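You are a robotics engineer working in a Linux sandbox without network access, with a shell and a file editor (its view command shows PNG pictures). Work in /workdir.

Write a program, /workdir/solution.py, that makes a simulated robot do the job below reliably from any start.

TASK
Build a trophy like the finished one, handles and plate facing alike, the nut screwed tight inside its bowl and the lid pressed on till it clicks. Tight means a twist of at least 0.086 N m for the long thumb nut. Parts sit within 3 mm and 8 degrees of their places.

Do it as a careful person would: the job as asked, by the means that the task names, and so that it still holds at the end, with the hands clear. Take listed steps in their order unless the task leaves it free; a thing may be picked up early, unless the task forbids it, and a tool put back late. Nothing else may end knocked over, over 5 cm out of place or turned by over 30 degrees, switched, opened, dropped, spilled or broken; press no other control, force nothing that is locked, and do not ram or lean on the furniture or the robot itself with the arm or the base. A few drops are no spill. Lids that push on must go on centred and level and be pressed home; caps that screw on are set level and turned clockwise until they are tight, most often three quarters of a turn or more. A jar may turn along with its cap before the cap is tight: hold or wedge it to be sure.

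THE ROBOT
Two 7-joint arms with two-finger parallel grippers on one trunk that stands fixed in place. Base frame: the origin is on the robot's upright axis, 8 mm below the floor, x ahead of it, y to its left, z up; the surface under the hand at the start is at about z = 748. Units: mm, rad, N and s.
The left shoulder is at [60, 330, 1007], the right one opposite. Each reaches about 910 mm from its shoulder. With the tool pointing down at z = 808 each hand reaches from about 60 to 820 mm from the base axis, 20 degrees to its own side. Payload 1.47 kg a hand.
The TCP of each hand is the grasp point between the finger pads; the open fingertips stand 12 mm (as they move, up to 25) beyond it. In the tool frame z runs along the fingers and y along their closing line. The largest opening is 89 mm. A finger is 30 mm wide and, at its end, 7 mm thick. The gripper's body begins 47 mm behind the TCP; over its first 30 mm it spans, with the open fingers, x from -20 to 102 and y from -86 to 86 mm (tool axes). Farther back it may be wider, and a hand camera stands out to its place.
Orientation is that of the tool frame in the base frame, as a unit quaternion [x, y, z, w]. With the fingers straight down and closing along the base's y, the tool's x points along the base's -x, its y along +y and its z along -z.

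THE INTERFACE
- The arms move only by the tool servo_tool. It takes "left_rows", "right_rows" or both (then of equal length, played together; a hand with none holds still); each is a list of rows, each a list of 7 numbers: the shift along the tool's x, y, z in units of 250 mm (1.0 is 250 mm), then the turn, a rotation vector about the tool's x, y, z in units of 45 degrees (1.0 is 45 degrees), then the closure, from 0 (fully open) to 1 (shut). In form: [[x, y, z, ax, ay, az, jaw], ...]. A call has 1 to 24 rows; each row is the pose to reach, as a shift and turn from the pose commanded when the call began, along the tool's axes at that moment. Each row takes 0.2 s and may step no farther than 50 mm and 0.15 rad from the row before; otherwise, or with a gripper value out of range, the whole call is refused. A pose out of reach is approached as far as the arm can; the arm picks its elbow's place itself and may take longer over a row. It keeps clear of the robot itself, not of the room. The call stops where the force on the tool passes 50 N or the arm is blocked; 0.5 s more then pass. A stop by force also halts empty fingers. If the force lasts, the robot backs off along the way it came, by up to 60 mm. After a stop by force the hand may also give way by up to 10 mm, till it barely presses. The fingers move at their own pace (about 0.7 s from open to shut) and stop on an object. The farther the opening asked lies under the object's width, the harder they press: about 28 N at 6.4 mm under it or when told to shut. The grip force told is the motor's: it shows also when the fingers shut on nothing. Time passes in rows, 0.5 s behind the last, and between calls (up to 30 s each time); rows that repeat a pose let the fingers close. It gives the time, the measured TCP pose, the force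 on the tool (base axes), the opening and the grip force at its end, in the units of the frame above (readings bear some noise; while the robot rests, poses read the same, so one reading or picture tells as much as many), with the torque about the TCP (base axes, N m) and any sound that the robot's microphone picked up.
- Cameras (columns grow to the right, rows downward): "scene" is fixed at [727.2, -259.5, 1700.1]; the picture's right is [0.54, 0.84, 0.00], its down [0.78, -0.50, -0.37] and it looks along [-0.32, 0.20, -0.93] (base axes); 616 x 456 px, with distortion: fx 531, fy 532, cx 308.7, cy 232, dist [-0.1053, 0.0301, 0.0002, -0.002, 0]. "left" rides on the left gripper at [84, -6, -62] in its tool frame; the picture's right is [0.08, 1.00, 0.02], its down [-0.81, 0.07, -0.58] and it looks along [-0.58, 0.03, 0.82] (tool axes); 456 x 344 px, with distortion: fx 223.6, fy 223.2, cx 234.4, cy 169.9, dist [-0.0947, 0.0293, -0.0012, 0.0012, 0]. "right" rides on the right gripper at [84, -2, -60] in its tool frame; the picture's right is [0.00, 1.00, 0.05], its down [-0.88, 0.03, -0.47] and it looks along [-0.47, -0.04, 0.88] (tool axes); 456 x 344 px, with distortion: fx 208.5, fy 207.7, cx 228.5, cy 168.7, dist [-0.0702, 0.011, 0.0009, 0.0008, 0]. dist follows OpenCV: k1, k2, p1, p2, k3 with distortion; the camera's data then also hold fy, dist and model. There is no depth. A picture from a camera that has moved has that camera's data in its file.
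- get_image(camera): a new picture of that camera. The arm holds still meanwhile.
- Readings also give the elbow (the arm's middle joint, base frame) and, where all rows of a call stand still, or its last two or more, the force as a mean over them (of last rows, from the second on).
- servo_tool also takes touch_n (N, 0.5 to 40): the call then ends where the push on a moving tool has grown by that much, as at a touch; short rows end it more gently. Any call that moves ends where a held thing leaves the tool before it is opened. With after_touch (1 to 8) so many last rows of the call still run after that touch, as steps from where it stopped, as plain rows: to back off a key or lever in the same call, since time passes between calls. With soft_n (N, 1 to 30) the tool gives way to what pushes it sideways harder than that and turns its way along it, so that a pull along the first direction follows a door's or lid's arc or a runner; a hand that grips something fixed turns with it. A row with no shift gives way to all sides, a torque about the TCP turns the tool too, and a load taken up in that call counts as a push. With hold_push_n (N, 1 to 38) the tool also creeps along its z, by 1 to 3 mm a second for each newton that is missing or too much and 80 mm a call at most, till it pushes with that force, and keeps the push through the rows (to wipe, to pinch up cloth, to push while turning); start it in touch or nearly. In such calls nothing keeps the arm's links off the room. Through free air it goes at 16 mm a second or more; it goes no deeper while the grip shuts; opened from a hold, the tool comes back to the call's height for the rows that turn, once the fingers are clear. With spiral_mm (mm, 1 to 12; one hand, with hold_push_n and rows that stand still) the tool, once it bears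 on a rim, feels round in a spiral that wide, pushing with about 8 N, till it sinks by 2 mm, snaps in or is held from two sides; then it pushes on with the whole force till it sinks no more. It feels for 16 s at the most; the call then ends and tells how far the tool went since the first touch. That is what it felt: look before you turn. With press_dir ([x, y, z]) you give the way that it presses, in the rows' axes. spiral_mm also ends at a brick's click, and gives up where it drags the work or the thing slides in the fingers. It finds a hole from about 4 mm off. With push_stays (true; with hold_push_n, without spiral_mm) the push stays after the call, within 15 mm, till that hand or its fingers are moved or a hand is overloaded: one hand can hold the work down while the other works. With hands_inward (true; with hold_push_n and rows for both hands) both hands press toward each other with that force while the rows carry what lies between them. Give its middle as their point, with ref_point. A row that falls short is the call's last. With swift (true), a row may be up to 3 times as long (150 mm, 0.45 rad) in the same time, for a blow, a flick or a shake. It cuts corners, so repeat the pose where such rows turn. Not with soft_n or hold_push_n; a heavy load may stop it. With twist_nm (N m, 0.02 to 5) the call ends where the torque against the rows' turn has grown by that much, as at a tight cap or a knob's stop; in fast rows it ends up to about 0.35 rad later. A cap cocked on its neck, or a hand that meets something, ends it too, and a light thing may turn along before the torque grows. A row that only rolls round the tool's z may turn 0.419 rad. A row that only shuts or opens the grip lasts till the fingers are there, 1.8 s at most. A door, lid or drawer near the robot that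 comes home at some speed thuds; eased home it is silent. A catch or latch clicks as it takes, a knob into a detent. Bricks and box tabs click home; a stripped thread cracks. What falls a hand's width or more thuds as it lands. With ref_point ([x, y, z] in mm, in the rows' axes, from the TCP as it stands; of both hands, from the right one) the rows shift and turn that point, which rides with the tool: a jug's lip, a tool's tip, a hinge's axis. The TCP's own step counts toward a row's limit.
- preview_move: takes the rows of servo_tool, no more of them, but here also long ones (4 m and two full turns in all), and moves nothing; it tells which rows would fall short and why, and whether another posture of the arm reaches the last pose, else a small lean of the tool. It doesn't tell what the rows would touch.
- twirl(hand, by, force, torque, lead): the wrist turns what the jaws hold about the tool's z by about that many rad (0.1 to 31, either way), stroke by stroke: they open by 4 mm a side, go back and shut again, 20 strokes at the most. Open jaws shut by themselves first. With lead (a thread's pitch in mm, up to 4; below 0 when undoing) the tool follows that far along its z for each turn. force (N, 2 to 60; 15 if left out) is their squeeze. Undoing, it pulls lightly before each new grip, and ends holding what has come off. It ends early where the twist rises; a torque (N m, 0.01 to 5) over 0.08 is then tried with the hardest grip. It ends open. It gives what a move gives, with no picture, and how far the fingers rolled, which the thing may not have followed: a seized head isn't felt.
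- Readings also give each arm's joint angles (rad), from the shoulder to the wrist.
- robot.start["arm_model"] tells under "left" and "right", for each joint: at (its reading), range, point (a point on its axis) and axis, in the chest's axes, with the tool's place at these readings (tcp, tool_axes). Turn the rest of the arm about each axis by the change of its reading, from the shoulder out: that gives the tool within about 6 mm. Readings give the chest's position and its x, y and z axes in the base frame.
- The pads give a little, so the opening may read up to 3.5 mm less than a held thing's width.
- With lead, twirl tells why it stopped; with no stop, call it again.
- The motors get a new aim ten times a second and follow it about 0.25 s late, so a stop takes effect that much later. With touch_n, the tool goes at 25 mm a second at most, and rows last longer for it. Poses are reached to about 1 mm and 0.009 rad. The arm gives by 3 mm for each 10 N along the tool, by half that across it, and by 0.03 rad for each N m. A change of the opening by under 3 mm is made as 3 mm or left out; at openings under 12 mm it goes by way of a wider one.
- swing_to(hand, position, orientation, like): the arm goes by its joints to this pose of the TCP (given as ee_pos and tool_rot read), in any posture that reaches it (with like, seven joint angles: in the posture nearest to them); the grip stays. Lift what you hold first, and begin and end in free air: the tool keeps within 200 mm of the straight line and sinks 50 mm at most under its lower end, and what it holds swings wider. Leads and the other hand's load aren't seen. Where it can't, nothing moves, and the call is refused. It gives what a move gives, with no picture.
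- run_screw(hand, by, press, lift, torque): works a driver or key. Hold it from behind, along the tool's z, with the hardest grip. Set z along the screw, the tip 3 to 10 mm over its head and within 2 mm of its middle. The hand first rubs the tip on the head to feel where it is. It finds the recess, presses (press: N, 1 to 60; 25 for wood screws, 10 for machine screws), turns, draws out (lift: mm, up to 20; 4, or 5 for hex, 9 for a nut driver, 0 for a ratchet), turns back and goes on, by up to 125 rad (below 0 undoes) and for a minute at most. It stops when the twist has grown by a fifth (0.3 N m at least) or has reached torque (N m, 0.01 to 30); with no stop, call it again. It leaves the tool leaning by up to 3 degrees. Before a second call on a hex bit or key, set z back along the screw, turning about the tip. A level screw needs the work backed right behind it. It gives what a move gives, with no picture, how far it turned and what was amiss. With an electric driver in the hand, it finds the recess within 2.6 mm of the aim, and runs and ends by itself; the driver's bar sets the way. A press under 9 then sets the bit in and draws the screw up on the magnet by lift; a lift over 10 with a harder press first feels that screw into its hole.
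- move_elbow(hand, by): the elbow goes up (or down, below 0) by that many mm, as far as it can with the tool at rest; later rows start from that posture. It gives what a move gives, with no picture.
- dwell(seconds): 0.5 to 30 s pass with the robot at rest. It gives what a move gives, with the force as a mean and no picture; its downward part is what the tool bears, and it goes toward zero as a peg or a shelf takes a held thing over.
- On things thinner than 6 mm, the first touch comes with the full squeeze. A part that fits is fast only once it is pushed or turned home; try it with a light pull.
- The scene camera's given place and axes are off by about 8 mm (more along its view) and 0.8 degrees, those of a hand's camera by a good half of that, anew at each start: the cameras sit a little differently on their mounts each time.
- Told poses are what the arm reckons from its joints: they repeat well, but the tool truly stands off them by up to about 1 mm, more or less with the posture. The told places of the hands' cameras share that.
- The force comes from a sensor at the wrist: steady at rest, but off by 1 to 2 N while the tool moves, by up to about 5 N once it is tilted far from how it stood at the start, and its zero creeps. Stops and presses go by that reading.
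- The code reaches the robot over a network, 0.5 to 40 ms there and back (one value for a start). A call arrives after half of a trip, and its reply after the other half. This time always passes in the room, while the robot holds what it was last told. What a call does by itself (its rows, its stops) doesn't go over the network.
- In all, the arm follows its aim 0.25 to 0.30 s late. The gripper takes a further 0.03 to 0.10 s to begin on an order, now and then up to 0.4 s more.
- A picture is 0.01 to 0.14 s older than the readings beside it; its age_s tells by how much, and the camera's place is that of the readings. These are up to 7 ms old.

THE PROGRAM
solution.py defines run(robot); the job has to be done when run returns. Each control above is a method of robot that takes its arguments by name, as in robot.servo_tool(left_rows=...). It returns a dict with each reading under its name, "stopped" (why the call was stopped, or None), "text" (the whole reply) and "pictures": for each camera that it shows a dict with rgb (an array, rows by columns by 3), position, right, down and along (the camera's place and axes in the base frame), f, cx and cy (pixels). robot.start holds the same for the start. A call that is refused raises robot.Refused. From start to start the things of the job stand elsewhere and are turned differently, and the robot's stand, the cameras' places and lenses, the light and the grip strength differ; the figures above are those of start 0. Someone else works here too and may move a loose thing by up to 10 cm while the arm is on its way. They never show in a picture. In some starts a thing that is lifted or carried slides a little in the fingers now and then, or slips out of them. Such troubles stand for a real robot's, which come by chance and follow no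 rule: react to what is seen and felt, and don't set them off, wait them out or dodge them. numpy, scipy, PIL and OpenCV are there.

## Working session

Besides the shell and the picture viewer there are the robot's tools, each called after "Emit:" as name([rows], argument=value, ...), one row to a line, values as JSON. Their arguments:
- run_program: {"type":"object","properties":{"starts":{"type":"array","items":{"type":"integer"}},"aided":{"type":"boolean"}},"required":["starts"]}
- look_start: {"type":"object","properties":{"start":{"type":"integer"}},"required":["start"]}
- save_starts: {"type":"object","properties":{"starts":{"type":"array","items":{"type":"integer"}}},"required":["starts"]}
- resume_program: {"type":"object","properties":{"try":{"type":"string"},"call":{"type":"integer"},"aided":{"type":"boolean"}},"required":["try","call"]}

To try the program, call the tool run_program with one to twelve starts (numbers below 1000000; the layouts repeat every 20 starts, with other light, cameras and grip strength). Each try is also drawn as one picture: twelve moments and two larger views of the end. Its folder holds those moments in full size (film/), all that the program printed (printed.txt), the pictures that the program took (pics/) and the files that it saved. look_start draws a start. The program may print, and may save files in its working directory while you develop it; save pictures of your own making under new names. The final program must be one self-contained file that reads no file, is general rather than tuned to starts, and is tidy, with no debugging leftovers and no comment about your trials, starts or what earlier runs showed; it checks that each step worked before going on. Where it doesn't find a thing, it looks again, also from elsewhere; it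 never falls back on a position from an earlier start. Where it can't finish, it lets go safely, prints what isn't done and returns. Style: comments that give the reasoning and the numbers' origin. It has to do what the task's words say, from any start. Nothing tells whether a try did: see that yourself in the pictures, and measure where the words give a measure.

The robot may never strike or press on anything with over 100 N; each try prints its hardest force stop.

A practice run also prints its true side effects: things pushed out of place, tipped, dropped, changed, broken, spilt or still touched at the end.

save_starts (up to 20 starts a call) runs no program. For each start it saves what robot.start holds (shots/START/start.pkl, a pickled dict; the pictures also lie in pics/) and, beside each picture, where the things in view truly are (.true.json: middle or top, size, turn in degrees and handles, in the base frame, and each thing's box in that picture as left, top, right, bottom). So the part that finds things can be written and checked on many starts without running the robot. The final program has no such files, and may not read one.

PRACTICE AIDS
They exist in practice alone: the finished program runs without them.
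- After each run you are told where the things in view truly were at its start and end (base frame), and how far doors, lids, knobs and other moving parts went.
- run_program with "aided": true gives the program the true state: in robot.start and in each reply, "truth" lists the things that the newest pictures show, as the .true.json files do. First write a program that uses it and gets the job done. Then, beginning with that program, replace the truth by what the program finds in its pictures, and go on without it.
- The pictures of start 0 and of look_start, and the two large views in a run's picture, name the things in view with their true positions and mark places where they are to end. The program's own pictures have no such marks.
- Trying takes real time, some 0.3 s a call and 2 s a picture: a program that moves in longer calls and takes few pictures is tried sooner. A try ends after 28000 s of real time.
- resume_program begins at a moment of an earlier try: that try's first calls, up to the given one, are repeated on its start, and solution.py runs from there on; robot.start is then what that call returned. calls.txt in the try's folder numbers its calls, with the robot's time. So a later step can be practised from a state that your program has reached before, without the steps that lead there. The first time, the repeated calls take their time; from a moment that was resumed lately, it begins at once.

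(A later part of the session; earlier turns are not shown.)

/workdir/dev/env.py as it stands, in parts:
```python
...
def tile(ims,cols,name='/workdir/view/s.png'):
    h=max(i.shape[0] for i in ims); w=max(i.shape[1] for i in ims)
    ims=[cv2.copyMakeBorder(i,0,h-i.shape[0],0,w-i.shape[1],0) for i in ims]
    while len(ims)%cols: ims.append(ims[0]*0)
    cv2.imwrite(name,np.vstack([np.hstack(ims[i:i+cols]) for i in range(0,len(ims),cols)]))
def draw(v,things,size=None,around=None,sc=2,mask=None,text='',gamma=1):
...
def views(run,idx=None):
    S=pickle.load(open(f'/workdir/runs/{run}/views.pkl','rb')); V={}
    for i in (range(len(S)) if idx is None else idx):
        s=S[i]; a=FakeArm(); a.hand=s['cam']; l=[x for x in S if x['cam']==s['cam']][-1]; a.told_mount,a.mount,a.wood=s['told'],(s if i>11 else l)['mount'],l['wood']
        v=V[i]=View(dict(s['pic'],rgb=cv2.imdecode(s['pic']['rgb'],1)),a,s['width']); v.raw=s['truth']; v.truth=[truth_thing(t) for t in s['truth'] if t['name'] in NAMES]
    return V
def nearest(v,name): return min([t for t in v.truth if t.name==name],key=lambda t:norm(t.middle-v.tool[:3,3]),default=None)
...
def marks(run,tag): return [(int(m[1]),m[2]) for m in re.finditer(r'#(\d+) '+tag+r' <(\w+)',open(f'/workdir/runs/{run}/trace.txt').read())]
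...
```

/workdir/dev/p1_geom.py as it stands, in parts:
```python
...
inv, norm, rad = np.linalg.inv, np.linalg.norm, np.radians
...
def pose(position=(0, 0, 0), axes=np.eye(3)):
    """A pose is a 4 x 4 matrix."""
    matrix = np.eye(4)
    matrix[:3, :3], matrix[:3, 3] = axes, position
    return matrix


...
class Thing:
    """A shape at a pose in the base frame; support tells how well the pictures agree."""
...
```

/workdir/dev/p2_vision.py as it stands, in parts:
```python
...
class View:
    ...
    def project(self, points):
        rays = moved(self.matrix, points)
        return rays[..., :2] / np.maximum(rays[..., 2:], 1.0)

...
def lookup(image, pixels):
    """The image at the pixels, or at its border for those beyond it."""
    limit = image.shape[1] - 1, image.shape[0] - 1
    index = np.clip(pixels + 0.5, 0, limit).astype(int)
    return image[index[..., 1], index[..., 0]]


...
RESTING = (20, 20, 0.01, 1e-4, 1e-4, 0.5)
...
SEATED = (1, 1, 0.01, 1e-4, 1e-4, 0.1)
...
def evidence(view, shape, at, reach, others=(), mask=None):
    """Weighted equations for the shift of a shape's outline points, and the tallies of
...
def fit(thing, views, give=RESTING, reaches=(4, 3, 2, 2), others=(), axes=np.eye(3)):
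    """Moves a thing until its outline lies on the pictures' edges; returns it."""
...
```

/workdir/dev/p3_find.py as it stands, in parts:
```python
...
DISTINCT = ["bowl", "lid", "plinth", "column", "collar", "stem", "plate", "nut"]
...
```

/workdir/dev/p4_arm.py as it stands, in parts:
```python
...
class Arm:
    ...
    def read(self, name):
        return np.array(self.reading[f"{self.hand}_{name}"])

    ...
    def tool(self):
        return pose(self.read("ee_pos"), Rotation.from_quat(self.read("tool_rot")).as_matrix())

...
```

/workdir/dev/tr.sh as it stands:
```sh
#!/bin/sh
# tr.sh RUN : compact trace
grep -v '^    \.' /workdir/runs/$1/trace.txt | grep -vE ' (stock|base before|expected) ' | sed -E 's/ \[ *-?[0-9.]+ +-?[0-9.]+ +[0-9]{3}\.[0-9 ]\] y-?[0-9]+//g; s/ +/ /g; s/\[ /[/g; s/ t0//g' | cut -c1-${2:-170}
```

```bash
cd /workdir && sh dev/tr.sh 021_start78 220 | head -50; cat dev/t28.py dev/t32.py dev/t18.py
```

```text
44 #11 SURVEY 731.16 <tray 0.76 E[1.5 1.3 -2.6] dy0> <tray 0.61 E[82.8 374.3 -2.6] dy-17> <base 0.62 E[-1.1 1. -0.5] dy-0>
44 #11 NEARER [-17.5 -30.3 0. ] [30. 30. 30. 30. 26.7 20.6] 5
77 #12 confirm <base 0.74 E[-0.8 1.4 -0.5] dy-0>
81 #13 confirm <base 0.70 E[-0.9 1.3 -0.5] dy-0>
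82 #13 gripped 6.10 27.4
91 #13 SETBACK the arm fell short of its aim
94 #13 NEARER [-17.5 -30.3 0. ] [30. 30. 30. 30. 27. 20.9] 4
102 #14 confirm <base 0.10 E[22.1 5.4 -0.5] dy-165>
102 #14 SETBACK the base isn't where it was
145 #26 SURVEY 731.16 <tray 0.71 E[0.6 1.2 -3.6] dy1> <tray 0.57 E[80.6 376.3 -3.6] dy-16> <base 0.08 E[-1.3 0.1 -0.5] dy0>
187 #28 confirm <plate 0.78 E[-0.7 -0.3 -0.8] dy180>
187 #28 inspect [1.4 7.2] <plate 0.55 E[-0.7 -0.3 -0.8] dy-0>
187 #28 MOVE <plate 0.55 E[-0.7 -0.3 -0.8] dy-0> right 17.26 0.00 19
193 #29 confirm <plate 0.66 E[-0.4 -0. -0.8] dy1>
199 #30 confirm <plate 0.75 E[-0.2 0.5 -0.8] dy-0>
200 #30 gripped 2.40 24.8
211 #31 in hand <plate 0.48 E[-0.4 -0.7 -1.8] dy-0> [0.1 -0.4 -0. ]
211 #31 base <base 0.55 E[-1.2 -0.4 -0.5] dy0> 
218 #31 seated [-0.6 -0.2 -0.3] True
229 #32 base <base 0.69 E[-1. -0.4 -0.5] dy0> 
229 #32 placed <plate 0.41 E[-0.1 0.6 -0.8] t1 dy1>
241 #33 confirm <plinth 0.83 E[-0.4 1.1 -0.8] dy1>
248 #33 hook [-0.5 -0.3 -2.3]
256 #34 SLID [17.7 17.7 0. ] [16.5 14.6 0. ] <plinth 0.86 E[-0.9 0.8 -0.8] dy0> <tray 0.71 E[0.6 1.2 -3.6] dy1> <tray 0.57 E[80.6 376.3 -3.6] dy-16>
256 #34 MOVE <plinth 0.78 E[-0.9 0.8 -0.8] dy0> left 14.12 35.00 70
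262 #35 confirm <plinth 0.95 E[-0.7 1.1 -0.8] dy0>
269 #36 confirm <plinth 0.88 E[-0.4 1.3 -0.8] dy0>
270 #36 gripped 54.10 27.9
280 #37 in hand <plinth 0.64 E[-2. 0.6 -3. ] t7 dy1> [0.2 0.1 -4.1]
280 #37 base <base 0.65 E[-1.1 -0.2 -0.5] dy1> 
285 #37 CAUGHT 113.50
295 #37 spiral [-2.2 -1. 86. ]
296 #37 seated [-2.2 -1. 85.9] True
299 #38 in hand <plinth 0.67 E[-1.8 0.4 -3.8] t6 dy0> [0.1 0.1 -4.1]
299 #38 base <base 0.70 E[-0.6 -0.3 -0.5] dy1> PUSHED
304 #38 CAUGHT 113.63
309 #38 spiral [-0.3 0.5 85.3]
310 #38 seated [-0.3 0.5 85.3] True
313 #39 in hand <plinth 0.69 E[-1. 0.9 -2.9] t6 dy-0> [0.3 0.2 -3.2]
313 #39 base <base 0.71 E[-0.6 -0.3 -0.5] dy1> 
322 #39 seated [-0.2 0.1 84.7] True
325 #39 SETBACK the plinth doesn't go down to its place
351 #40 base <base 0.54 E[-0.2 -0.7 -0.5] dy0> 
351 #40 placed <plinth 0.08 E[141.4 224. 25.2] dy-11>
360 #41 base <base 0.65 E[0.1 -0.5 -0.5] dy0> 
360 #41 placed <plinth 0.06 E[142.3 224.8 25.2] dy-16>
402 #53 SURVEY 731.16 <tray 0.72 E[0.5 1.3 -3.6] dy0> <tray 0.62 E[80.4 375.8 -3.6] dy-16> <base 0.61 E[-0.2 -0.2 -0.5] dy0>
402 #53 MOVE <plinth 0.82 E[-0.7 0.7 -0.8] dy-0> left 10.12 35.00 70
439 #54 confirm <plinth 0.94 E[-0.8 1.6 -0.8] dy-0>
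445 #55 confirm <plinth 0.84 E[-0.5 1. -0.8] dy-0>
"t28.py RUN name first : a part's true outline in the 12 survey views"
exec(open('/workdir/dev/env.py').read())
run,name,first=sys.argv[1],sys.argv[2],int(sys.argv[3])
V=list(views(run,range(first,first+12)).values()); t=[x for v in V for x in v.truth if x.name==name][0]
S=seeing(V,t.middle,12); p=fit(Thing(name,t.pose),S[:8]); print(p.support,likeness(p,S[:8]),p.middle-t.middle)
ins=(p.corners+p.middle)/2; print(typical(np.vstack([colours(v,ins) for v in S[:8]])))
tile([draw(v,[t],size=300,around=np.vstack([t.corners+15,t.corners-15]),text=f'{V.index(v)} {fit(Thing(name,p.pose),[v],KNOWN).support:.2f}') for v in S],5)
"finding the fallen parts"
exec(open('/workdir/dev/env.py').read())
from multiprocessing import Pool
cv2.setNumThreads(1)
def one(run):
    out=[]; res=[]
    n=len(pickle.load(open(f'runs/{run}/views.pkl','rb'))); V=list(views(run,range(n-24,n-12)).values())
    raw=list({(t['name'],tuple(t['centre'])):t for v in V for t in v.raw if t['name'] in NAMES}.values()); _DEV['truth']=raw
    B=true_builder(int(run.split('start')[1])%20); b=B.bench; b.table=float(re.search(r'SURVEY (\S+)',open(f'runs/{run}/trace.txt').read())[1]); b.base.pose[2,3]=b.table; b.settle(b.trays)
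    spots = b.floor(grid(3, b.table).reshape(-1, 3)); spots = spots[np.min([norm(spots - tray.middle, axis=1) for tray in b.trays], 0) < 350]
    for k in b.keep_out: spots=spots[k.distance(spots+Z)>0]
    global trace
    trace=lambda *a:out.append(run[9:]+' '+re.sub(r' +',' ',re.sub(r' \[[^\]]*\] y-?\d+','',' '.join(map(_fmt,a[2:])))))
    for t in raw:
        name=NAMES[t['name']]
        if name in DISTINCT and (name=='plate' or t['tilt']>3 and not(name=='nut' and abs(t['tilt']-90)<2)):
            b.parts=[truth_thing(x) for x in raw if x is not t and NAMES[x['name']] in DISTINCT and x['tilt']<10]; t0=time.time()
            f=b.find_part(name,V,spots,True); out[-1]+=f' {len(f)} {time.time()-t0:.0f}s'
            if f and norm(f[0].middle-t['centre'])<8: res.append((run,name,f[0].pose,b.table))
    return out,res
R=[]
for o,r in Pool(2).imap(one,sys.argv[1:]): print('\n'.join(o),flush=True); R+=r
pickle.dump(R,open('dev/fallen.pkl','wb'))
exec(open('/workdir/dev/env.py').read())
ims=[]
for a in sys.argv[2:]:
    run,i=a.split(':'); i=int(i); v=views(run,[i])[i]; ims.append(draw(v,[],sc=float(sys.argv[1]),text=a))
tile(ims,min(len(ims),3))
```

```bash
cd /workdir && export OMP_NUM_THREADS=1 OPENBLAS_NUM_THREADS=1; awk '/^77 #12/,/^145/' runs/021_start78/trace.txt | head -24 | cut -c1-260; cat > dev/t33.py <<'EOF'
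"t33.py name scale run:idx.. : pictures with the true outline of a part"
exec(open('/workdir/dev/env.py').read())
ims=[]
for a in sys.argv[3:]:
    run,i=a.split(':'); i=int(i); v=views(run,[i])[i]; t=nearest(v,sys.argv[1]); 
    ims+=[draw(v,k,size=int(sys.argv[2]),around=np.vstack([t.corners+25,t.corners-25]),text=a) for k in ([],[t])]
tile(ims,min(len(ims),4))
EOF
python3 dev/t33.py plate 380 021_start71:14 021_start71:29 021_start71:59 021_start71:44
```

```text
77 #12 confirm <base 0.74 [695.2 -92.6 805.5] y-59 t0 E[-0.8  1.4 -0.5] t0 dy-0>
    . 78.9 r [706.3 -85.8 914.5] e[-0.9 -0.4 -0.3] r2 F[ 0.2 -0.1  0. ] w21.6 q[ 0.4  0.9  0.   0.8 -0.   1.4  1.4]  
    . 81.0 r [707.  -85.5 885.2] e[-0.2 -0.1  0.4] r2 F[0.2 0.4 0.3] w21.6 q[ 0.4  0.9  0.   0.9 -0.   1.3  1.4] ['touch_n'] 
81 #13 confirm <base 0.70 [695.1 -92.7 805.5] y-59 t0 E[-0.9  1.3 -0.5] t0 dy-0>
    . 82.0 r [706.9 -85.6 885.2] e[-0.3 -0.2  0.4] r2 F[-0.2  0.   0. ] w6.1 q[ 0.4  0.9  0.   0.9 -0.   1.3  1.4]  
82 #13 gripped 6.10 27.4
    . 85.4 r [ 690.1 -115.9  886.8] e[ 0.4 -0.1 -2. ] r5 F[ 0.9  1.1 -5.7] w6.1 q[ 0.3  0.8  0.   1.2 -0.   1.2  1.4]  
    . 87.0 r [ 691.4 -115.1  886.1] e[1.7 0.7 3.3] r6 F[2.9 1.6 0.6] w6.1 q[ 0.3  0.8  0.   1.2 -0.   1.2  1.4] ['touch_n'] 
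    . 88.3 r [ 691.8 -114.9  885.5] e[2.1 0.9 2.7] r6 F[ 2.5  0.7 -1.5] w6.1 q[0.3 0.8 0.  1.2 0.  1.2 1.4] ['touch_n'] ['stopped in row 3 (right hand): the force on the tool changed by as much as was asked; the commanded pose now l']
    . 89.3 r [ 692.9 -114.2  885.1] e[1.6 1.  2.3] r4 F[3.4 1.1 1.7] w6.1 q[ 0.3  0.8  0.   1.1 -0.   1.2  1.4] ['touch_n'] 
    . 90.2 r [ 692.6 -114.4  885.2] e[1.3 0.8 2.4] r3 F[4.6 2.4 4. ] w6.1 q[ 0.3  0.8  0.   1.2 -0.   1.2  1.4] ['touch_n'] 
    . 91.2 r [ 691.7 -114.9  885.6] e[0.4 0.3 2.8] r9 F[5.  2.7 5.4] w6.1 q[ 0.3  0.8  0.   1.2 -0.   1.2  1.4] ['touch_n'] 
91 #13 SETBACK the arm fell short of its aim
    . 93.8 r [ 676.9 -120.2 1043. ] e[-0.6 -0.5 -7. ] r17 F[ 0.1  0.3 -8.3] w6.1 q[ 0.3  0.8 -0.   0.7  0.   1.7  1.4]  
    . 94.5 r [ 676.7 -119.1 1049.2] e[-0.8  0.6 -0.8] r3 F[ 0.1  0.3 -8.7] w6.1 q[ 0.3  0.8 -0.   0.7  0.   1.7  1.4]  
94 #13 NEARER [-17.5 -30.3   0. ] [30.  30.  30.  30.  27.  20.9] 4
    . 98.8 r [ 665.  -101.4 1050.5] e[-0.   0.1  0.5] r8 F[ 0.4  0.3 -7.8] w5.6 q[ 0.3  0.7  0.1  0.7 -0.1  1.7 -1.7]  
    . 102.2 r [707.  -86.1 916.2] e[-0.1 -0.5  1.4] r3 F[0.2 0.5 0.3] w88.8 q[ 0.3  0.9  0.   0.8 -0.   1.4 -1.7]  ['heard: thud']
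102 #14 confirm <base 0.10 [695.1 -91.6 805.5] y-60 t0 E[22.1  5.4 -0.5] t0 dy-165>
102 #14 SETBACK the base isn't where it was
    . 104.1 r [ 665.3 -101.4 1051.7] e[0.3 0.1 1.7] r3 F[0.1 0.5 0.4] w88.8 q[ 0.3  0.7  0.   0.7 -0.   1.7 -1.7]  
    . 107.5 r [ 300.3 -519.7 1099.9] e[ 0.3  0.3 -0.1] r7 F[0.2 0.4 0. ] w88.8 q[-0.6 -0.6 -0.   2.2 -0.   1.5 -0.1]  
    . 109.0 l [ 470.6  519.7 1049.8] e[ 0.6 -0.3 -0.2] r5 F[-0.2  0.2  0.2] w88.8 q[-0.4 -0.3 -0.   2.3 -0.   0.9  0. ]  
    . 110.7 l [ 469.9  299.5 1050.1] e[-0.1 -0.5  0.1] r2 F[0.4 0.3 0. ] w88.8 q[ 0.1 -0.5  0.   2.3 -0.2  1.   0.7]  
```

View /workdir/view/s.png

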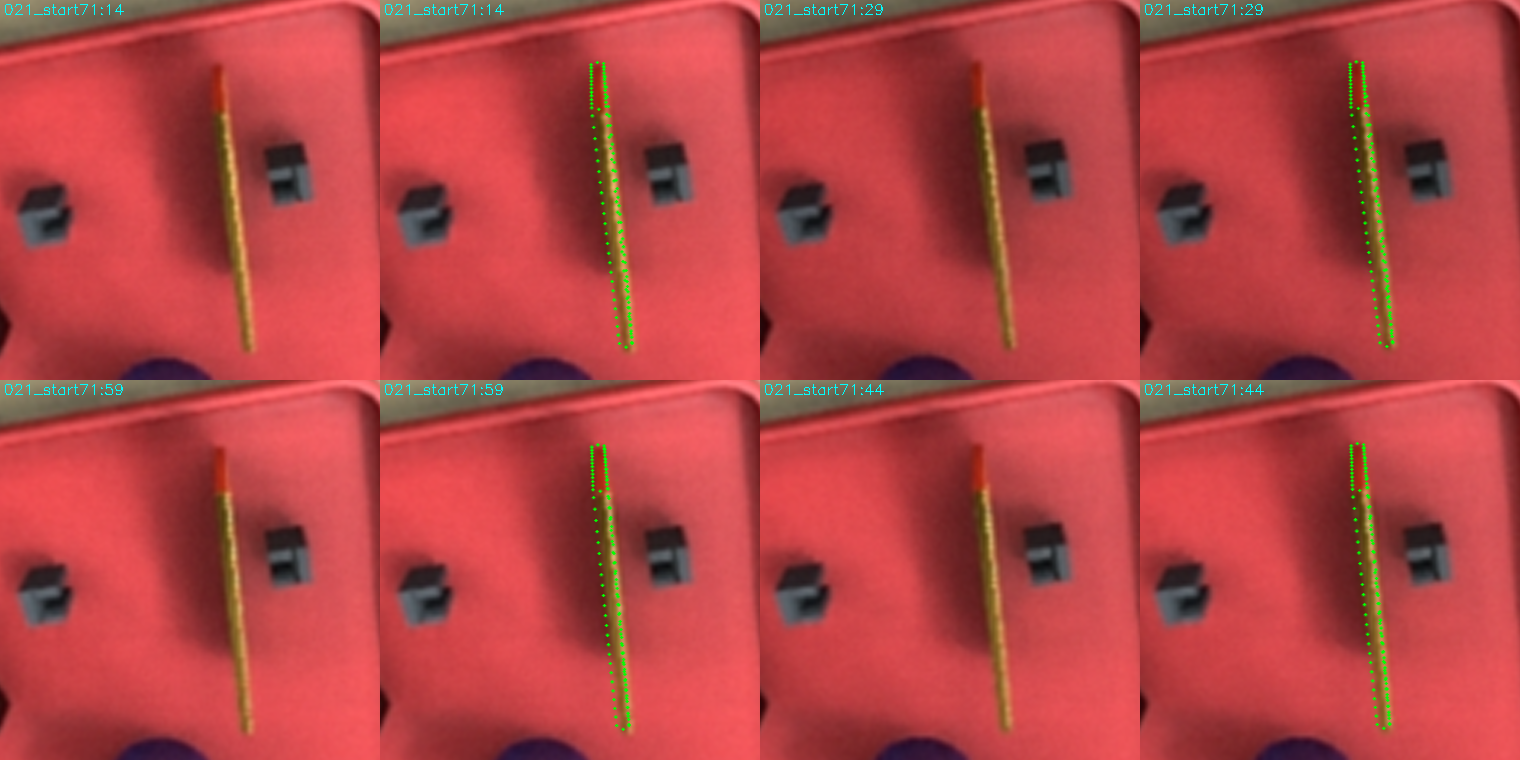

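```bash
cd /workdir && export OMP_NUM_THREADS=1 OPENBLAS_NUM_THREADS=1; awk '/^270 #36/,/^351/' runs/021_start78/trace.txt | head -44 | sed -E 's/ q\[[^]]*\]//; s/ +/ /g' | cut -c1-250; python3 dev/t33.py plinth 500 021_start78:37 021_start78:39
```

```text
270 #36 gripped 54.10 27.9
 . 271.6 l [ 513. -322.9 778.7] e[ 0.1 0.2 -0.1] r4 F[-0.5 2.3 -1.3] w54.1 
 . 272.9 l [ 513.2 -322.6 833.5] e[ 0.3 0.5 -0.3] r6 F[-0.5 2.7 -1.6] w54.1 
 . 277.6 l [ 613.9 -167. 943.6] e[-0.6 0.3 0.1] r3 F[ 0. 0.6 -0.4] w54.1 
 . 279.7 l [ 656.2 -101.4 943.6] e[-0.5 0.2 0.1] r1 F[0.1 0.5 0.3] w54.1 
280 #37 expected <plinth 0.00 [ 657.9 -100.6 922.2] y-255 t0 E[-2.1 0.4 1.2] t7 dy0>
280 #37 in hand <plinth 0.64 [ 658. -100.4 918. ] y-254 t0 E[-2. 0.6 -3. ] t7 dy1> [ 0.2 0.1 -4.1]
280 #37 base <base 0.65 [671.9 -97.2 805.5] y-254 t0 E[-1.1 -0.2 -0.5] t0 dy1> 
 . 281.0 l [ 656.7 -101.8 922.4] e[ 0.2 -0.2 -0.2] r3 F[0.3 0.6 0. ] w54.1 
 . 284.0 l [ 656.1 -101.8 908.2] e[-0.4 -0.2 4.7] r3 F[-0.7 0.4 0.3] w54.1 ['touch_n'] ['stopped in row 13 (left hand): the force on the tool changed by as much as was asked; the commanded pose now l']
 . 285.4 l [ 655.8 -101.6 907.4] e[-0.7 -0. 3.9] r3 F[-0.3 0.7 0.2] w54.1 ['touch_n'] ['stopped in row 4 (left hand): the force on the tool changed by as much as was asked; the commanded pose now li']
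285 #37 CAUGHT 113.50
 . 294.9 l [ 654.3 -102.6 879.9] e[ -2.2 -1. -27.5] r8 F[ 0.7 -0.1 1.6] w54.1 ['hold_push_n', 'spiral_mm'] ['the left tool went since the first touch: [-1.5, -0.7, -12.3]', 'stopped in row 3 (left hand): it sank and bears again, or is held from two s
295 #37 spiral [-2.2 -1. 86. ]
 . 296.0 l [ 654.3 -102.6 879.8] e[ 0. -0. 59.4] r0 F[0.7 0.1 1.3] w54.1 ['touch_n'] ['stopped in row 3 (left hand): the force on the tool changed by as much as was asked; the commanded pose now li']
296 #37 seated [-2.2 -1. 85.9] True
 . 299.1 l [ 654.5 -102.3 943.7] e[0.2 0.3 0.2] r3 F[0.5 0.7 0. ] w54.1 
299 #38 expected <plinth 0.00 [ 656. -101.7 922.3] y-255 t0 E[-2. 0.3 0.3] t6 dy0>
299 #38 in hand <plinth 0.67 [ 656.2 -101.6 918.2] y-255 t0 E[-1.8 0.4 -3.8] t6 dy0> [ 0.1 0.1 -4.1]
299 #38 base <base 0.70 [670.4 -99.3 805.5] y-256 t0 E[-0.6 -0.3 -0.5] t0 dy1> PUSHED
 . 300.4 l [ 655.4 -103.7 921.9] e[ 0.5 -0.4 -0.7] r4 F[0.3 0.6 0.1] w54.1 
 . 303.4 l [ 654.7 -103.5 907.3] e[-0.2 -0.2 3.8] r4 F[-0.5 0.5 -0.1] w54.1 ['touch_n'] ['stopped in row 13 (left hand): the force on the tool changed by as much as was asked; the commanded pose now l']
 . 304.5 l [ 654.7 -103.6 907.5] e[-0.2 -0.3 4. ] r1 F[-0.4 0.7 -0.2] w54.1 ['touch_n'] ['stopped in row 3 (left hand): the force on the tool changed by as much as was asked; the commanded pose now li']
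304 #38 CAUGHT 113.63
 . 308.6 l [ 654.6 -102.8 879.2] e[ -0.3 0.5 -28.3] r6 F[0.4 0.5 0.2] w54.1 ['hold_push_n', 'spiral_mm'] ['the left tool went since the first touch: [-0.1, 0.8, -12.7]', 'stopped in row 3 (left hand): it sank and bears again, or is held from two side
309 #38 spiral [-0.3 0.5 85.3]
 . 309.7 l [ 654.6 -102.8 879.2] e[ 0. 0. 59.] r0 F[0.7 0.8 0.7] w54.1 ['touch_n'] ['stopped in row 3 (left hand): the force on the tool changed by as much as was asked; the commanded pose now li']
310 #38 seated [-0.3 0.5 85.3] True
 . 312.8 l [ 654.1 -102.8 943.9] e[-0.5 0. 0.4] r3 F[-0.2 0.7 0. ] w54.1 
313 #39 expected <plinth 0.00 [ 655.7 -102.2 922.2] y-256 t0 E[-1.3 0.8 0.2] t6 dy-0>
313 #39 in hand <plinth 0.69 [ 656. -102.1 919.1] y-256 t0 E[-1. 0.9 -2.9] t6 dy-0> [ 0.3 0.2 -3.2]
313 #39 base <base 0.71 [670.4 -99.3 805.5] y-256 t0 E[-0.6 -0.3 -0.5] t0 dy1> 
 . 314.1 l [ 654.5 -103.1 921.4] e[-0.3 0.1 -0.2] r5 F[0.1 1.1 0.1] w54.1 
 . 317.2 l [ 654.6 -103.5 903.5] e[-0.2 -0.3 0. ] r4 F[0. 0.6 0.2] w54.1 ['touch_n'] 
 . 319.0 l [ 654.7 -103.5 891.1] e[-0.1 -0.3 47. ] r4 F[0. 0.3 0. ] w54.1 ['touch_n'] ['stopped in row 6 (left hand): the force on the tool changed by as much as was asked; the commanded pose now li']
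 . 320.8 l [ 654.6 -103.1 878.4] e[-0.2 0.1 46.4] r4 F[0.5 0.8 0.1] w54.1 ['touch_n'] ['stopped in row 6 (left hand): the force on the tool changed by as much as was asked; the commanded pose now li']
 . 321.9 l [ 654.6 -103.1 877.6] e[-0.2 0.1 57.7] r4 F[0.2 0.6 0. ] w54.1 ['touch_n'] ['stopped in row 3 (left hand): the force on the tool changed by as much as was asked; the commanded pose now li']
322 #39 seated [-0.2 0.1 84.7] True
 . 325.3 l [ 654.9 -102.7 944.6] e[0.1 0.5 1.1] r5 F[0.1 0.5 0. ] w54.1 
325 #39 SETBACK the plinth doesn't go down to its place
 . 330.1 l [ 511.8 -322.2 925.3] e[-1.4 0.7 0.1] r5 F[-0.5 2.3 -1.5] w54.1 
 . 331.6 l [ 512.8 -322.6 834.8] e[-0.4 0.3 1. ] r7 F[-0.9 2.4 -1.5] w54.1 
 . 336.2 l [ 513.3 -322.2 775.7] e[0.1 0.7 0.3] r8 F[-0.5 2.3 -1.5] w54.1 ['touch_n'] 
 . 337.4 l [ 513.3 -322.5 771.7] e[ 0.1 0.4 10.9] r5 F[-0.4 2.1 -1. ] w54.1 ['touch_n'] ['stopped in row 3 (left hand): the force on the tool changed by as much as was asked; the commanded pose now li']
```

View /workdir/view/s.png

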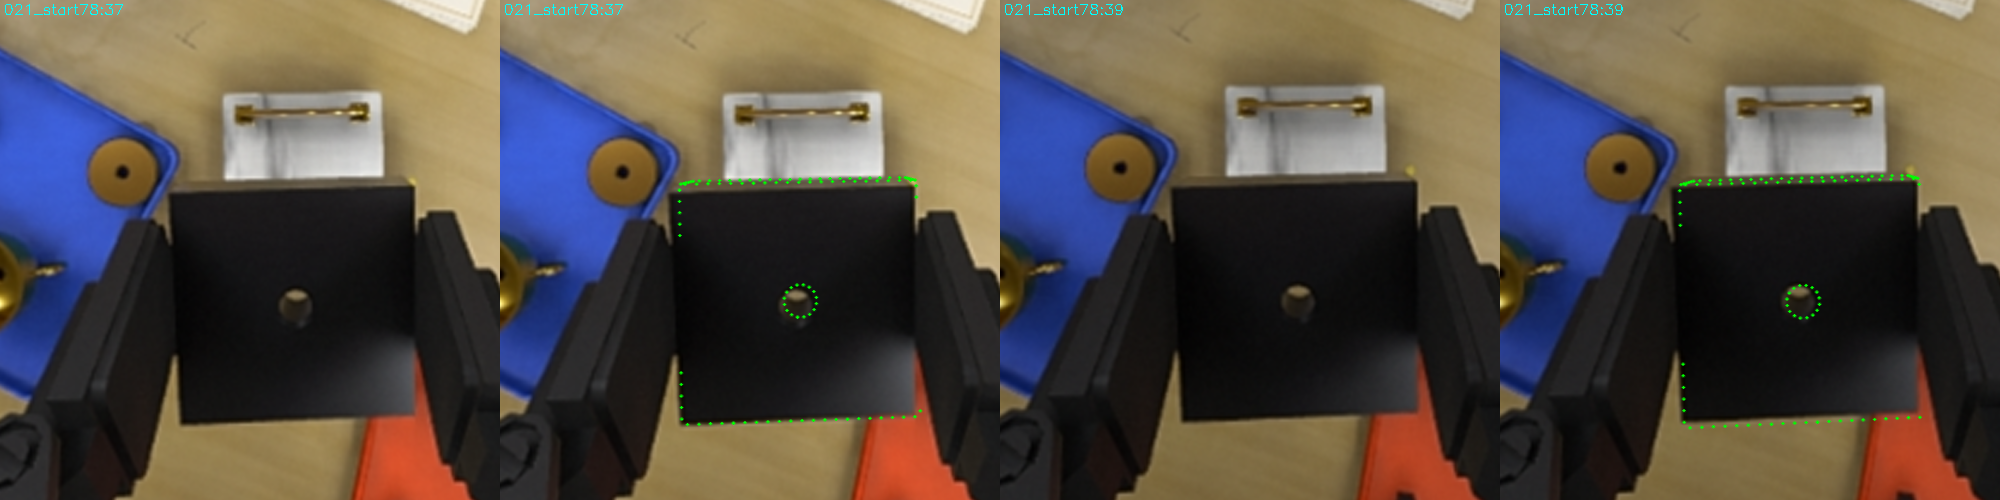

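```bash
cd /workdir && for r in 63 68 75; do echo == $r; grep -B5 -A1 'SETBACK' runs/021_start$r/trace.txt | sed -E 's/ q\[[^]]*\]//; s/ +/ /g' | cut -c1-170; grep -A60 'SETBACK' runs/021_start$r/trace.txt | grep -E 'stock (plate|plinth|nut)|inspect|MOVE' | sed -E 's/ +/ /g'| cut -c1-200; done
```

```text
== 63
145 #19 confirm <plinth 0.71 [584.5 247.4 742.9] y13 t0 E[-0.5 1.4 -0.1] t0 dy0>
 . 147.0 l [584.2 248.7 765.3] e[-0.1 0. 0.8] r1 F[0.5 1. 0.7] w54.0 
147 #19 gripped 54.00 28.1
 . 148.1 l [584.8 248.8 779.2] e[ 0.5 0.1 -0.3] r1 F[0.4 0.8 0.3] w54.0 
 . 149.4 l [584. 248.7 834.1] e[-0.3 0. -0.4] r2 F[0.2 0.5 0.4] w0.0 ['stopped in row 4 (left hand): the held thing left the tool; the commanded pose is now the measured 
149 #19 SETBACK stopped in row 4 (left hand): the held thing left the tool; the commanded pose is now the measured one
 . 151.3 l [ 583.3 249. 1049.7] e[-0.7 0.3 -0.3] r3 F[0.3 0.4 0.4] w0.0 
190 #31 stock plinth <plinth 0.86 [585.5 246.2 742.9] y13 t0 E[-0.5 0.2 -0.1] t0 dy0> <plinth 0.76 [585.5 246.2 743.1] y13 t0 E[-0.5 0.2 0.1] t0 dy0>
190 #31 stock nut <nut 0.66 [ 522.3 -390.8 739.9] y-192 t90 E[ 0.3 -0.8 -0.1] t90> <nut 0.40 [ 526.2 -391.1 739.9] y-16 t90 E[ 4.2 -1.1 -0.1] t90>
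190 #31 MOVE <plinth 0.86 [585.5 246.1 742.9] y13 t0 E[-0.5 0.1 -0.1] t0 dy0> left 6.53 35.00 70
265 #35 MOVE <collar 0.87 [514.6 227.3 739.9] y-0 t0 E[-0.4 0.3 -0.1] t0> right 11.19 35.00 57.50
== 68
98 #15 confirm <plate 0.55 [553.7 17.8 754.7] y-165 t0 E[-1.3 -0.2 -0.3] t0 dy0>
 . 99.6 l [554.3 18.6 782.2] e[ 0.1 0. -0. ] r2 F[0. 0. 0.4] w2.3 
100 #15 gripped 2.30 24.5
 . 100.7 l [554. 19.1 797.4] e[-0.2 0.5 0.2] r2 F[-0.2 -0.1 0.1] w3.0 
 . 101.5 l [553.9 18.9 807.4] e[ -0.3 0.3 -44.8] r2 F[-0.1 -0.2 0. ] w0.0 ['stopped in row 1 (left hand): the held thing left the tool; the commanded pose is now the meas
102 #15 SETBACK stopped in row 1 (left hand): the held thing left the tool; the commanded pose is now the measured one
 . 103.8 l [ 553.7 19. 1050.5] e[-0.2 0.1 0.5] r3 F[-0.2 -0.2 0.1] w0.0 
--
198 #31 confirm <plate 0.88 [552.2 18.7 754.7] y-164 t0 E[-0.8 -0.3 -0.3] t0 dy-0>
 . 199.6 l [552.9 19.7 782.3] e[0.5 0. 0.1] r3 F[ 0.3 -0.3 0.2] w2.3 
200 #31 gripped 2.30 24.8
 . 201.5 l [552.9 19.8 796.8] e[ 0.5 0.1 -0.4] r3 F[ 0.3 -0.3 0. ] w2.3 
 . 202.8 l [552.4 19.8 852.4] e[-0. 0.1 0.2] r2 F[ 0.3 -0.1 0. ] w0.0 ['stopped in row 4 (left hand): the held thing left the tool; the commanded pose is now the measured
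203 #31 SETBACK stopped in row 4 (left hand): the held thing left the tool; the commanded pose is now the measured one
 . 204.7 l [ 552.1 20.1 1049.9] e[-0.3 0.3 -0.1] r0 F[ 0. -0.2 0.5] w0.0 
140 #27 stock plinth <plinth 0.87 [551.5 128.5 745.7] y72 t0 E[ 0.5 0.5 -0.3] t0 dy-0> <plinth 0.40 [554.2 136.8 745.7] y72 t0 E[ 3.2 8.8 -0.3] t0 dy-0>
140 #27 stock plate <plate 0.70 [553.1 20.2 754.7] y17 t0 E[ 0.1 1.2 -0.3] t0 dy-179> <plate 0.56 [553.1 20.3 756.3] y16 t1 E[0.1 1.3 1.3] t0 dy180>
140 #27 stock nut <nut 0.70 [ 428.2 -370.2 746.7] y-179 t90 E[ 1.2 1.8 -0.3] t90> <nut 0.31 [ 430.7 -362.1 746.7] y-189 t90 E[ 3.7 9.9 -0.3] t90>
183 #29 inspect [ 2. 12.1] <plate 0.70 [552.4 19.8 754.7] y-163 t0 E[-0.6 0.8 -0.3] t0 dy1>
183 #29 MOVE <plate 0.70 [552.4 19.8 754.7] y-163 t0 E[-0.6 0.8 -0.3] t0 dy1> left 17.99 0.00 19
245 #43 stock plinth <plinth 0.89 [551.3 128.5 745.7] y72 t0 E[ 0.3 0.5 -0.3] t0 dy-0> <plinth 0.45 [548.7 120.6 745.7] y72 t0 E[-2.3 -7.4 -0.3] t0 dy-0>
245 #43 stock plate <plate 0.61 [551.7 20.9 754.7] y16 t0 E[-0.3 0.9 -0.3] t0 dy-180> <plate 0.54 [551.6 20.9 756.7] y16 t2 E[-0.4 0.9 1.7] t0 dy180>
245 #43 stock nut <nut 0.65 [ 428.1 -370.4 746.7] y-179 t90 E[ 1.1 1.6 -0.3] t90> <nut 0.41 [814.4 84.5 742.7] y-263 t90 E[387.4 456.5 -4.3] t90>
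287 #45 inspect [ 2. 13.1] <plate 0.63 [551.5 21.2 754.7] y-163 t0 E[-0.5 1.2 -0.3] t0 dy1>
287 #45 MOVE <plate 0.63 [551.5 21.2 754.7] y-163 t0 E[-0.5 1.2 -0.3] t0 dy1> left 17.99 0.00 19
== 75
 . 406.6 r [ 597.4 -245.9 757. ] e[0.1 0.3 0.4] r2 F[-0.4 0.3 0.2] w16.0 
407 #45 gripped 16.00 28.1
 . 408.6 r [ 597.8 -246. 771.2] e[ 0.5 0.2 -0.4] r2 F[-0.3 0.2 0. ] w16.0 
 . 409.9 r [ 597.3 -246.3 826.6] e[ 0. -0.1 0. ] r4 F[ 0. 0.1 -0.6] w16.0 
 . 412.7 r [ 596.4 -241.5 1024.9] e[ 1.9 -84.9 -0.4] r991 F[-0.4 0. -0.3] w0.0 ['heard: thud', 'stopped in row 11 (right hand): the held thing left the tool; the commande
413 #45 SETBACK stopped in row 11 (right hand): the held thing left the tool; the commanded pose is now the measured one
 . 413.8 r [ 596.9 -241.2 1050.2] e[0.5 0.3 0.2] r3 F[ 0. 0.2 -0.2] w0.0 
453 #57 stock nut <nut 0.53 [ 596.5 -264.6 737.6] y-18 t90 E[-0.5 -0.6 -0.4] t90> <nut 0.42 [ 596.9 -265.7 740.9] y-202 t96 E[-0.1 -1.7 2.9] t90>
490 #59 inspect [ 4.8 16.1] <nut 0.53 [ 598. -265. 737.6] y-206 t90 E[ 1. -1. -0.4] t90>
490 #59 MOVE <nut 0.53 [ 598. -265. 737.6] y-206 t90 E[ 1. -1. -0.4] t90> right 10.41 -90.00 32
```

```bash
cd /workdir && export OMP_NUM_THREADS=1 OPENBLAS_NUM_THREADS=1; sed -n 80,120p dev/env.py; cat > dev/t34.py <<'EOF'
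"edge-on plate: support vs plain share"
exec(open('/workdir/dev/env.py').read())
rng=np.random.default_rng(0)
def share(t,v):
    T=evidence(v,t.looks,t.pose,2)[3]; return T[0,0]/(T[1,0]+10)
for run in sorted(os.path.basename(r) for r in glob.glob('runs/01[789]_*')+glob.glob('runs/021_*')):
    M=[i for i,n in marks(run,'confirm') if n=='plate'][1:3]; s=run
    for i,v in views(run,M).items():
        t=nearest(v,'plate')
        if t is None: continue
        t.pose[2,3]-=0.3
        p=fit(Thing('plate',t.pose),[v],RESTING,(8,6,4,3,2)); q=fit(Thing('plate',t.pose),[v],SEATED,(6,4,3,2))
        ab=[]
        for _ in range(10):
            a=rng.uniform(0,7); f=fit(Thing('plate',t.pose@pose((rng.uniform(-10,10),rng.choice([-1,1])*rng.uniform(12,25),0))),[v],SEATED,(6,4,3,2)); ab.append(share(f,v))
        s+=f' | {p.support:.2f} {share(p,v):.2f}  {q.support:.2f} {share(q,v):.2f} abs {max(ab):.2f}'
    print(s)
EOF
python3 dev/t34.py
```

```text
        V+=[View(p,a,OPEN) for p in P]; F.append(View(dict(P[0],rgb=np.uint8(np.mean([p['rgb'] for p in P],0))),a,OPEN))
    B.bench=Bench(F,V); B.views=V
    return B
def true_builder(k):
    sys.path.insert(0,'/workdir/dev'); from layouts import layout
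    class R: start=pickle.load(open(f'/workdir/shots/{k}/start.pkl','rb'))
    B=Builder(R); T=[truth_thing(t) for t in layout(k) if t['name'] in NAMES]
    b=B.bench=Bench.__new__(Bench); b.base=[t for t in T if t.name=='base'][0]; b.table=b.base.pose[2,3]
    b.trays=[t for t in T if t.name=='tray']; b.keep_out=[Thing('keep-out',pose([*t.middle[:2],b.table])) for t in T if 'fini' in t.name]
    b.parts=[t for t in T if t.name in DISTINCT]; b.settle(b.trays+b.parts); b.clutter=np.zeros((0,3)); b.felt=[]
    return B
017_start40 | 0.73 0.78  0.72 0.77 abs 0.13 | 0.85 0.88  0.85 0.88 abs 0.28
017_start41 | 0.78 0.89  0.77 0.89 abs 0.10 | 0.82 0.80  0.82 0.81 abs 0.20
017_start46 | 0.45 0.71  0.42 0.74 abs 0.13 | 0.80 0.80  0.80 0.80 abs 0.15
017_start47 | 0.60 0.70  0.60 0.70 abs 0.19 | 0.79 0.77  0.79 0.77 abs 0.23
017_start52 | 0.75 0.89  0.74 0.88 abs 0.12 | 0.77 0.88  0.76 0.88 abs 0.26
017_start57 | 0.74 0.76  0.75 0.76 abs 0.21 | 0.76 0.77  0.77 0.77 abs 0.25
017_start58 | 0.49 0.76  0.48 0.77 abs 0.23 | 0.71 0.78  0.71 0.78 abs 0.26
017_start59 | 0.63 0.78  0.63 0.78 abs 0.17 | 0.73 0.85  0.73 0.85 abs 0.20
018_start41 | 0.80 0.88  0.80 0.88 abs 0.09 | 0.80 0.80  0.80 0.80 abs 0.21
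018_start47 | 0.63 0.75  0.62 0.76 abs 0.26 | 0.81 0.80  0.81 0.80 abs 0.26
018_start50 | 0.71 0.80  0.70 0.80 abs 0.21 | 0.73 0.79  0.72 0.79 abs 0.36
018_start52 | 0.85 0.90  0.84 0.89 abs 0.13 | 0.73 0.84  0.73 0.84 abs 0.37
018_start53 | 0.83 0.89  0.81 0.88 abs 0.14 | 0.80 0.81  0.81 0.81 abs 0.17
018_start56 | 0.59 0.73  0.59 0.74 abs 0.21 | 0.77 0.81  0.74 0.82 abs 0.21
018_start58
018_start59 | 0.51 0.78  0.48 0.75 abs 0.20 | 0.71 0.82  0.71 0.82 abs 0.16
019_start22 | 0.81 0.80  0.81 0.80 abs 0.10 | 0.76 0.76  0.76 0.76 abs 0.16
019_start24 | 0.43 0.68  0.42 0.69 abs 0.20 | 0.77 0.82  0.77 0.81 abs 0.24
019_start28
019_start47 | 0.79 0.73  0.79 0.75 abs 0.26 | 0.68 0.69  0.72 0.73 abs 0.29
019_start58 | 0.65 0.74  0.66 0.75 abs 0.19 | 0.72 0.79  0.72 0.79 abs 0.30
021_start63 | 0.45 0.78  0.46 0.78 abs 0.14 | 0.76 0.75  0.69 0.74 abs 0.28
021_start64 | 0.45 0.76  0.39 0.76 abs 0.13 | 0.63 0.79  0.67 0.80 abs 0.15
021_start65 | 0.74 0.72  0.72 0.69 abs 0.20 | 0.75 0.81  0.84 0.81 abs 0.15
021_start68 | 0.68 0.82  0.68 0.82 abs 0.13 | 0.67 0.83  0.70 0.84 abs 0.15
021_start69 | 0.71 0.88  0.71 0.88 abs 0.23 | 0.60 0.72  0.66 0.75 abs 0.32
021_start71 | 0.42 0.62  0.12 0.64 abs 0.21 | 0.86 0.92  0.86 0.91 abs 0.62
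021_start75 | 0.80 0.85  0.80 0.84 abs 0.09 | 0.62 0.68  0.64 0.71 abs 0.21
021_start78 | 0.67 0.68  0.65 0.68 abs 0.16 | 0.76 0.67  0.76 0.67 abs 0.16
```

```bash
cd /workdir && export OMP_NUM_THREADS=1 OPENBLAS_NUM_THREADS=1; cat > dev/t34.py <<'EOF'
"confirm: support vs plain share, present and absent"
exec(open('/workdir/dev/env.py').read())
from multiprocessing import Pool
cv2.setNumThreads(1)
def share(t,v,o):
    T=evidence(v,t.looks,t.pose,2,o)[3]; return T[0,0]/(T[1,0]+10)
def one(run):
    rng=np.random.default_rng(0); R=[]
    M=dict(marks(run,'confirm'))
    for i,v in views(run,list(M)[:26]).items():
        n=M[i]; t=nearest(v,n)
        if t is None or norm(t.middle-v.tool[:3,3])>140 or norm((t.middle-v.tool[:3,3])[:2])>30: continue
        o=[x for x in v.truth if x is not t and x.name!='finished trophy']
        give=SEATED if n=='plate' else RESTING
        p=fit(Thing(n,t.pose),[v],give,(8,6,4,3,2),o); R.append((n,1,p.support,share(p,v,o)))
        for _ in range(3):
            a=rng.uniform(0,7); f=Thing(n,pose(rng.uniform(40,70)*np.array([np.cos(a),np.sin(a),0]))@t.pose)
            if not lookup(v.open,v.project(f.middle)): continue
            fit(f,[v],give,(8,6,4,3,2),o); R.append((n,0,f.support,share(f,v,o)))
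    return R
R=sum(Pool(2).map(one,sorted(os.path.basename(r) for r in glob.glob('runs/01[78]_*')+glob.glob('runs/021_*'))),[])
for n in DISTINCT:
    P,A=(np.array([r[2:] for r in R if r[:2]==(n,k)]) for k in (1,0))
    print(n,len(P),'support present',np.sort(P[:,0])[:4],'absent',np.percentile(A[:,0],(90,97,100)),'share present',np.sort(P[:,1])[:4],'absent',np.percentile(A[:,1],(90,97,100)))
EOF
python3 dev/t34.py
```

```text
bowl 48 support present [0.46 0.46 0.5  0.51] absent [0.14 0.17 0.21] share present [0.46 0.47 0.49 0.53] absent [0.16 0.17 0.23]
lid 39 support present [0.65 0.65 0.66 0.66] absent [0.09 0.11 0.14] share present [0.64 0.67 0.67 0.67] absent [0.11 0.14 0.18]
plinth 55 support present [0.74 0.76 0.78 0.78] absent [0.19 0.23 0.33] share present [0.73 0.76 0.77 0.77] absent [0.24 0.27 0.35]
column 45 support present [0.78 0.78 0.8  0.8 ] absent [0.12 0.15 0.18] share present [0.78 0.78 0.79 0.8 ] absent [0.14 0.19 0.28]
collar 101 support present [0.46 0.47 0.52 0.53] absent [0.12 0.21 0.32] share present [0.47 0.47 0.53 0.57] absent [0.15 0.23 0.32]
stem 44 support present [0.51 0.53 0.57 0.58] absent [0.12 0.19 0.61] share present [0.51 0.53 0.57 0.58] absent [0.15 0.23 0.73]
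plate 86 support present [0.03 0.06 0.41 0.41] absent [0.16 0.23 0.36] share present [0.59 0.62 0.62 0.63] absent [0.24 0.33 0.57]
nut 85 support present [0.   0.01 0.01 0.01] absent [0.11 0.18 0.34] share present [0.01 0.01 0.02 0.03] absent [0.2  0.35 0.48]
```

```bash
cd /workdir && export OMP_NUM_THREADS=1 OPENBLAS_NUM_THREADS=1; cat > dev/t35.py <<'EOF'
exec(open('/workdir/dev/env.py').read())
ims=[]
for run in ['021_start63','021_start64','021_start65','021_start68','021_start69','021_start75']:
    for i,v in views(run,[12,13]).items():
        t=nearest(v,'plate'); ims.append(draw(v,[],size=330,around=np.vstack([t.corners+5,t.corners-5]),text=run))
tile(ims,4)
EOF
python3 dev/t35.py
```

```text
(no output)
```

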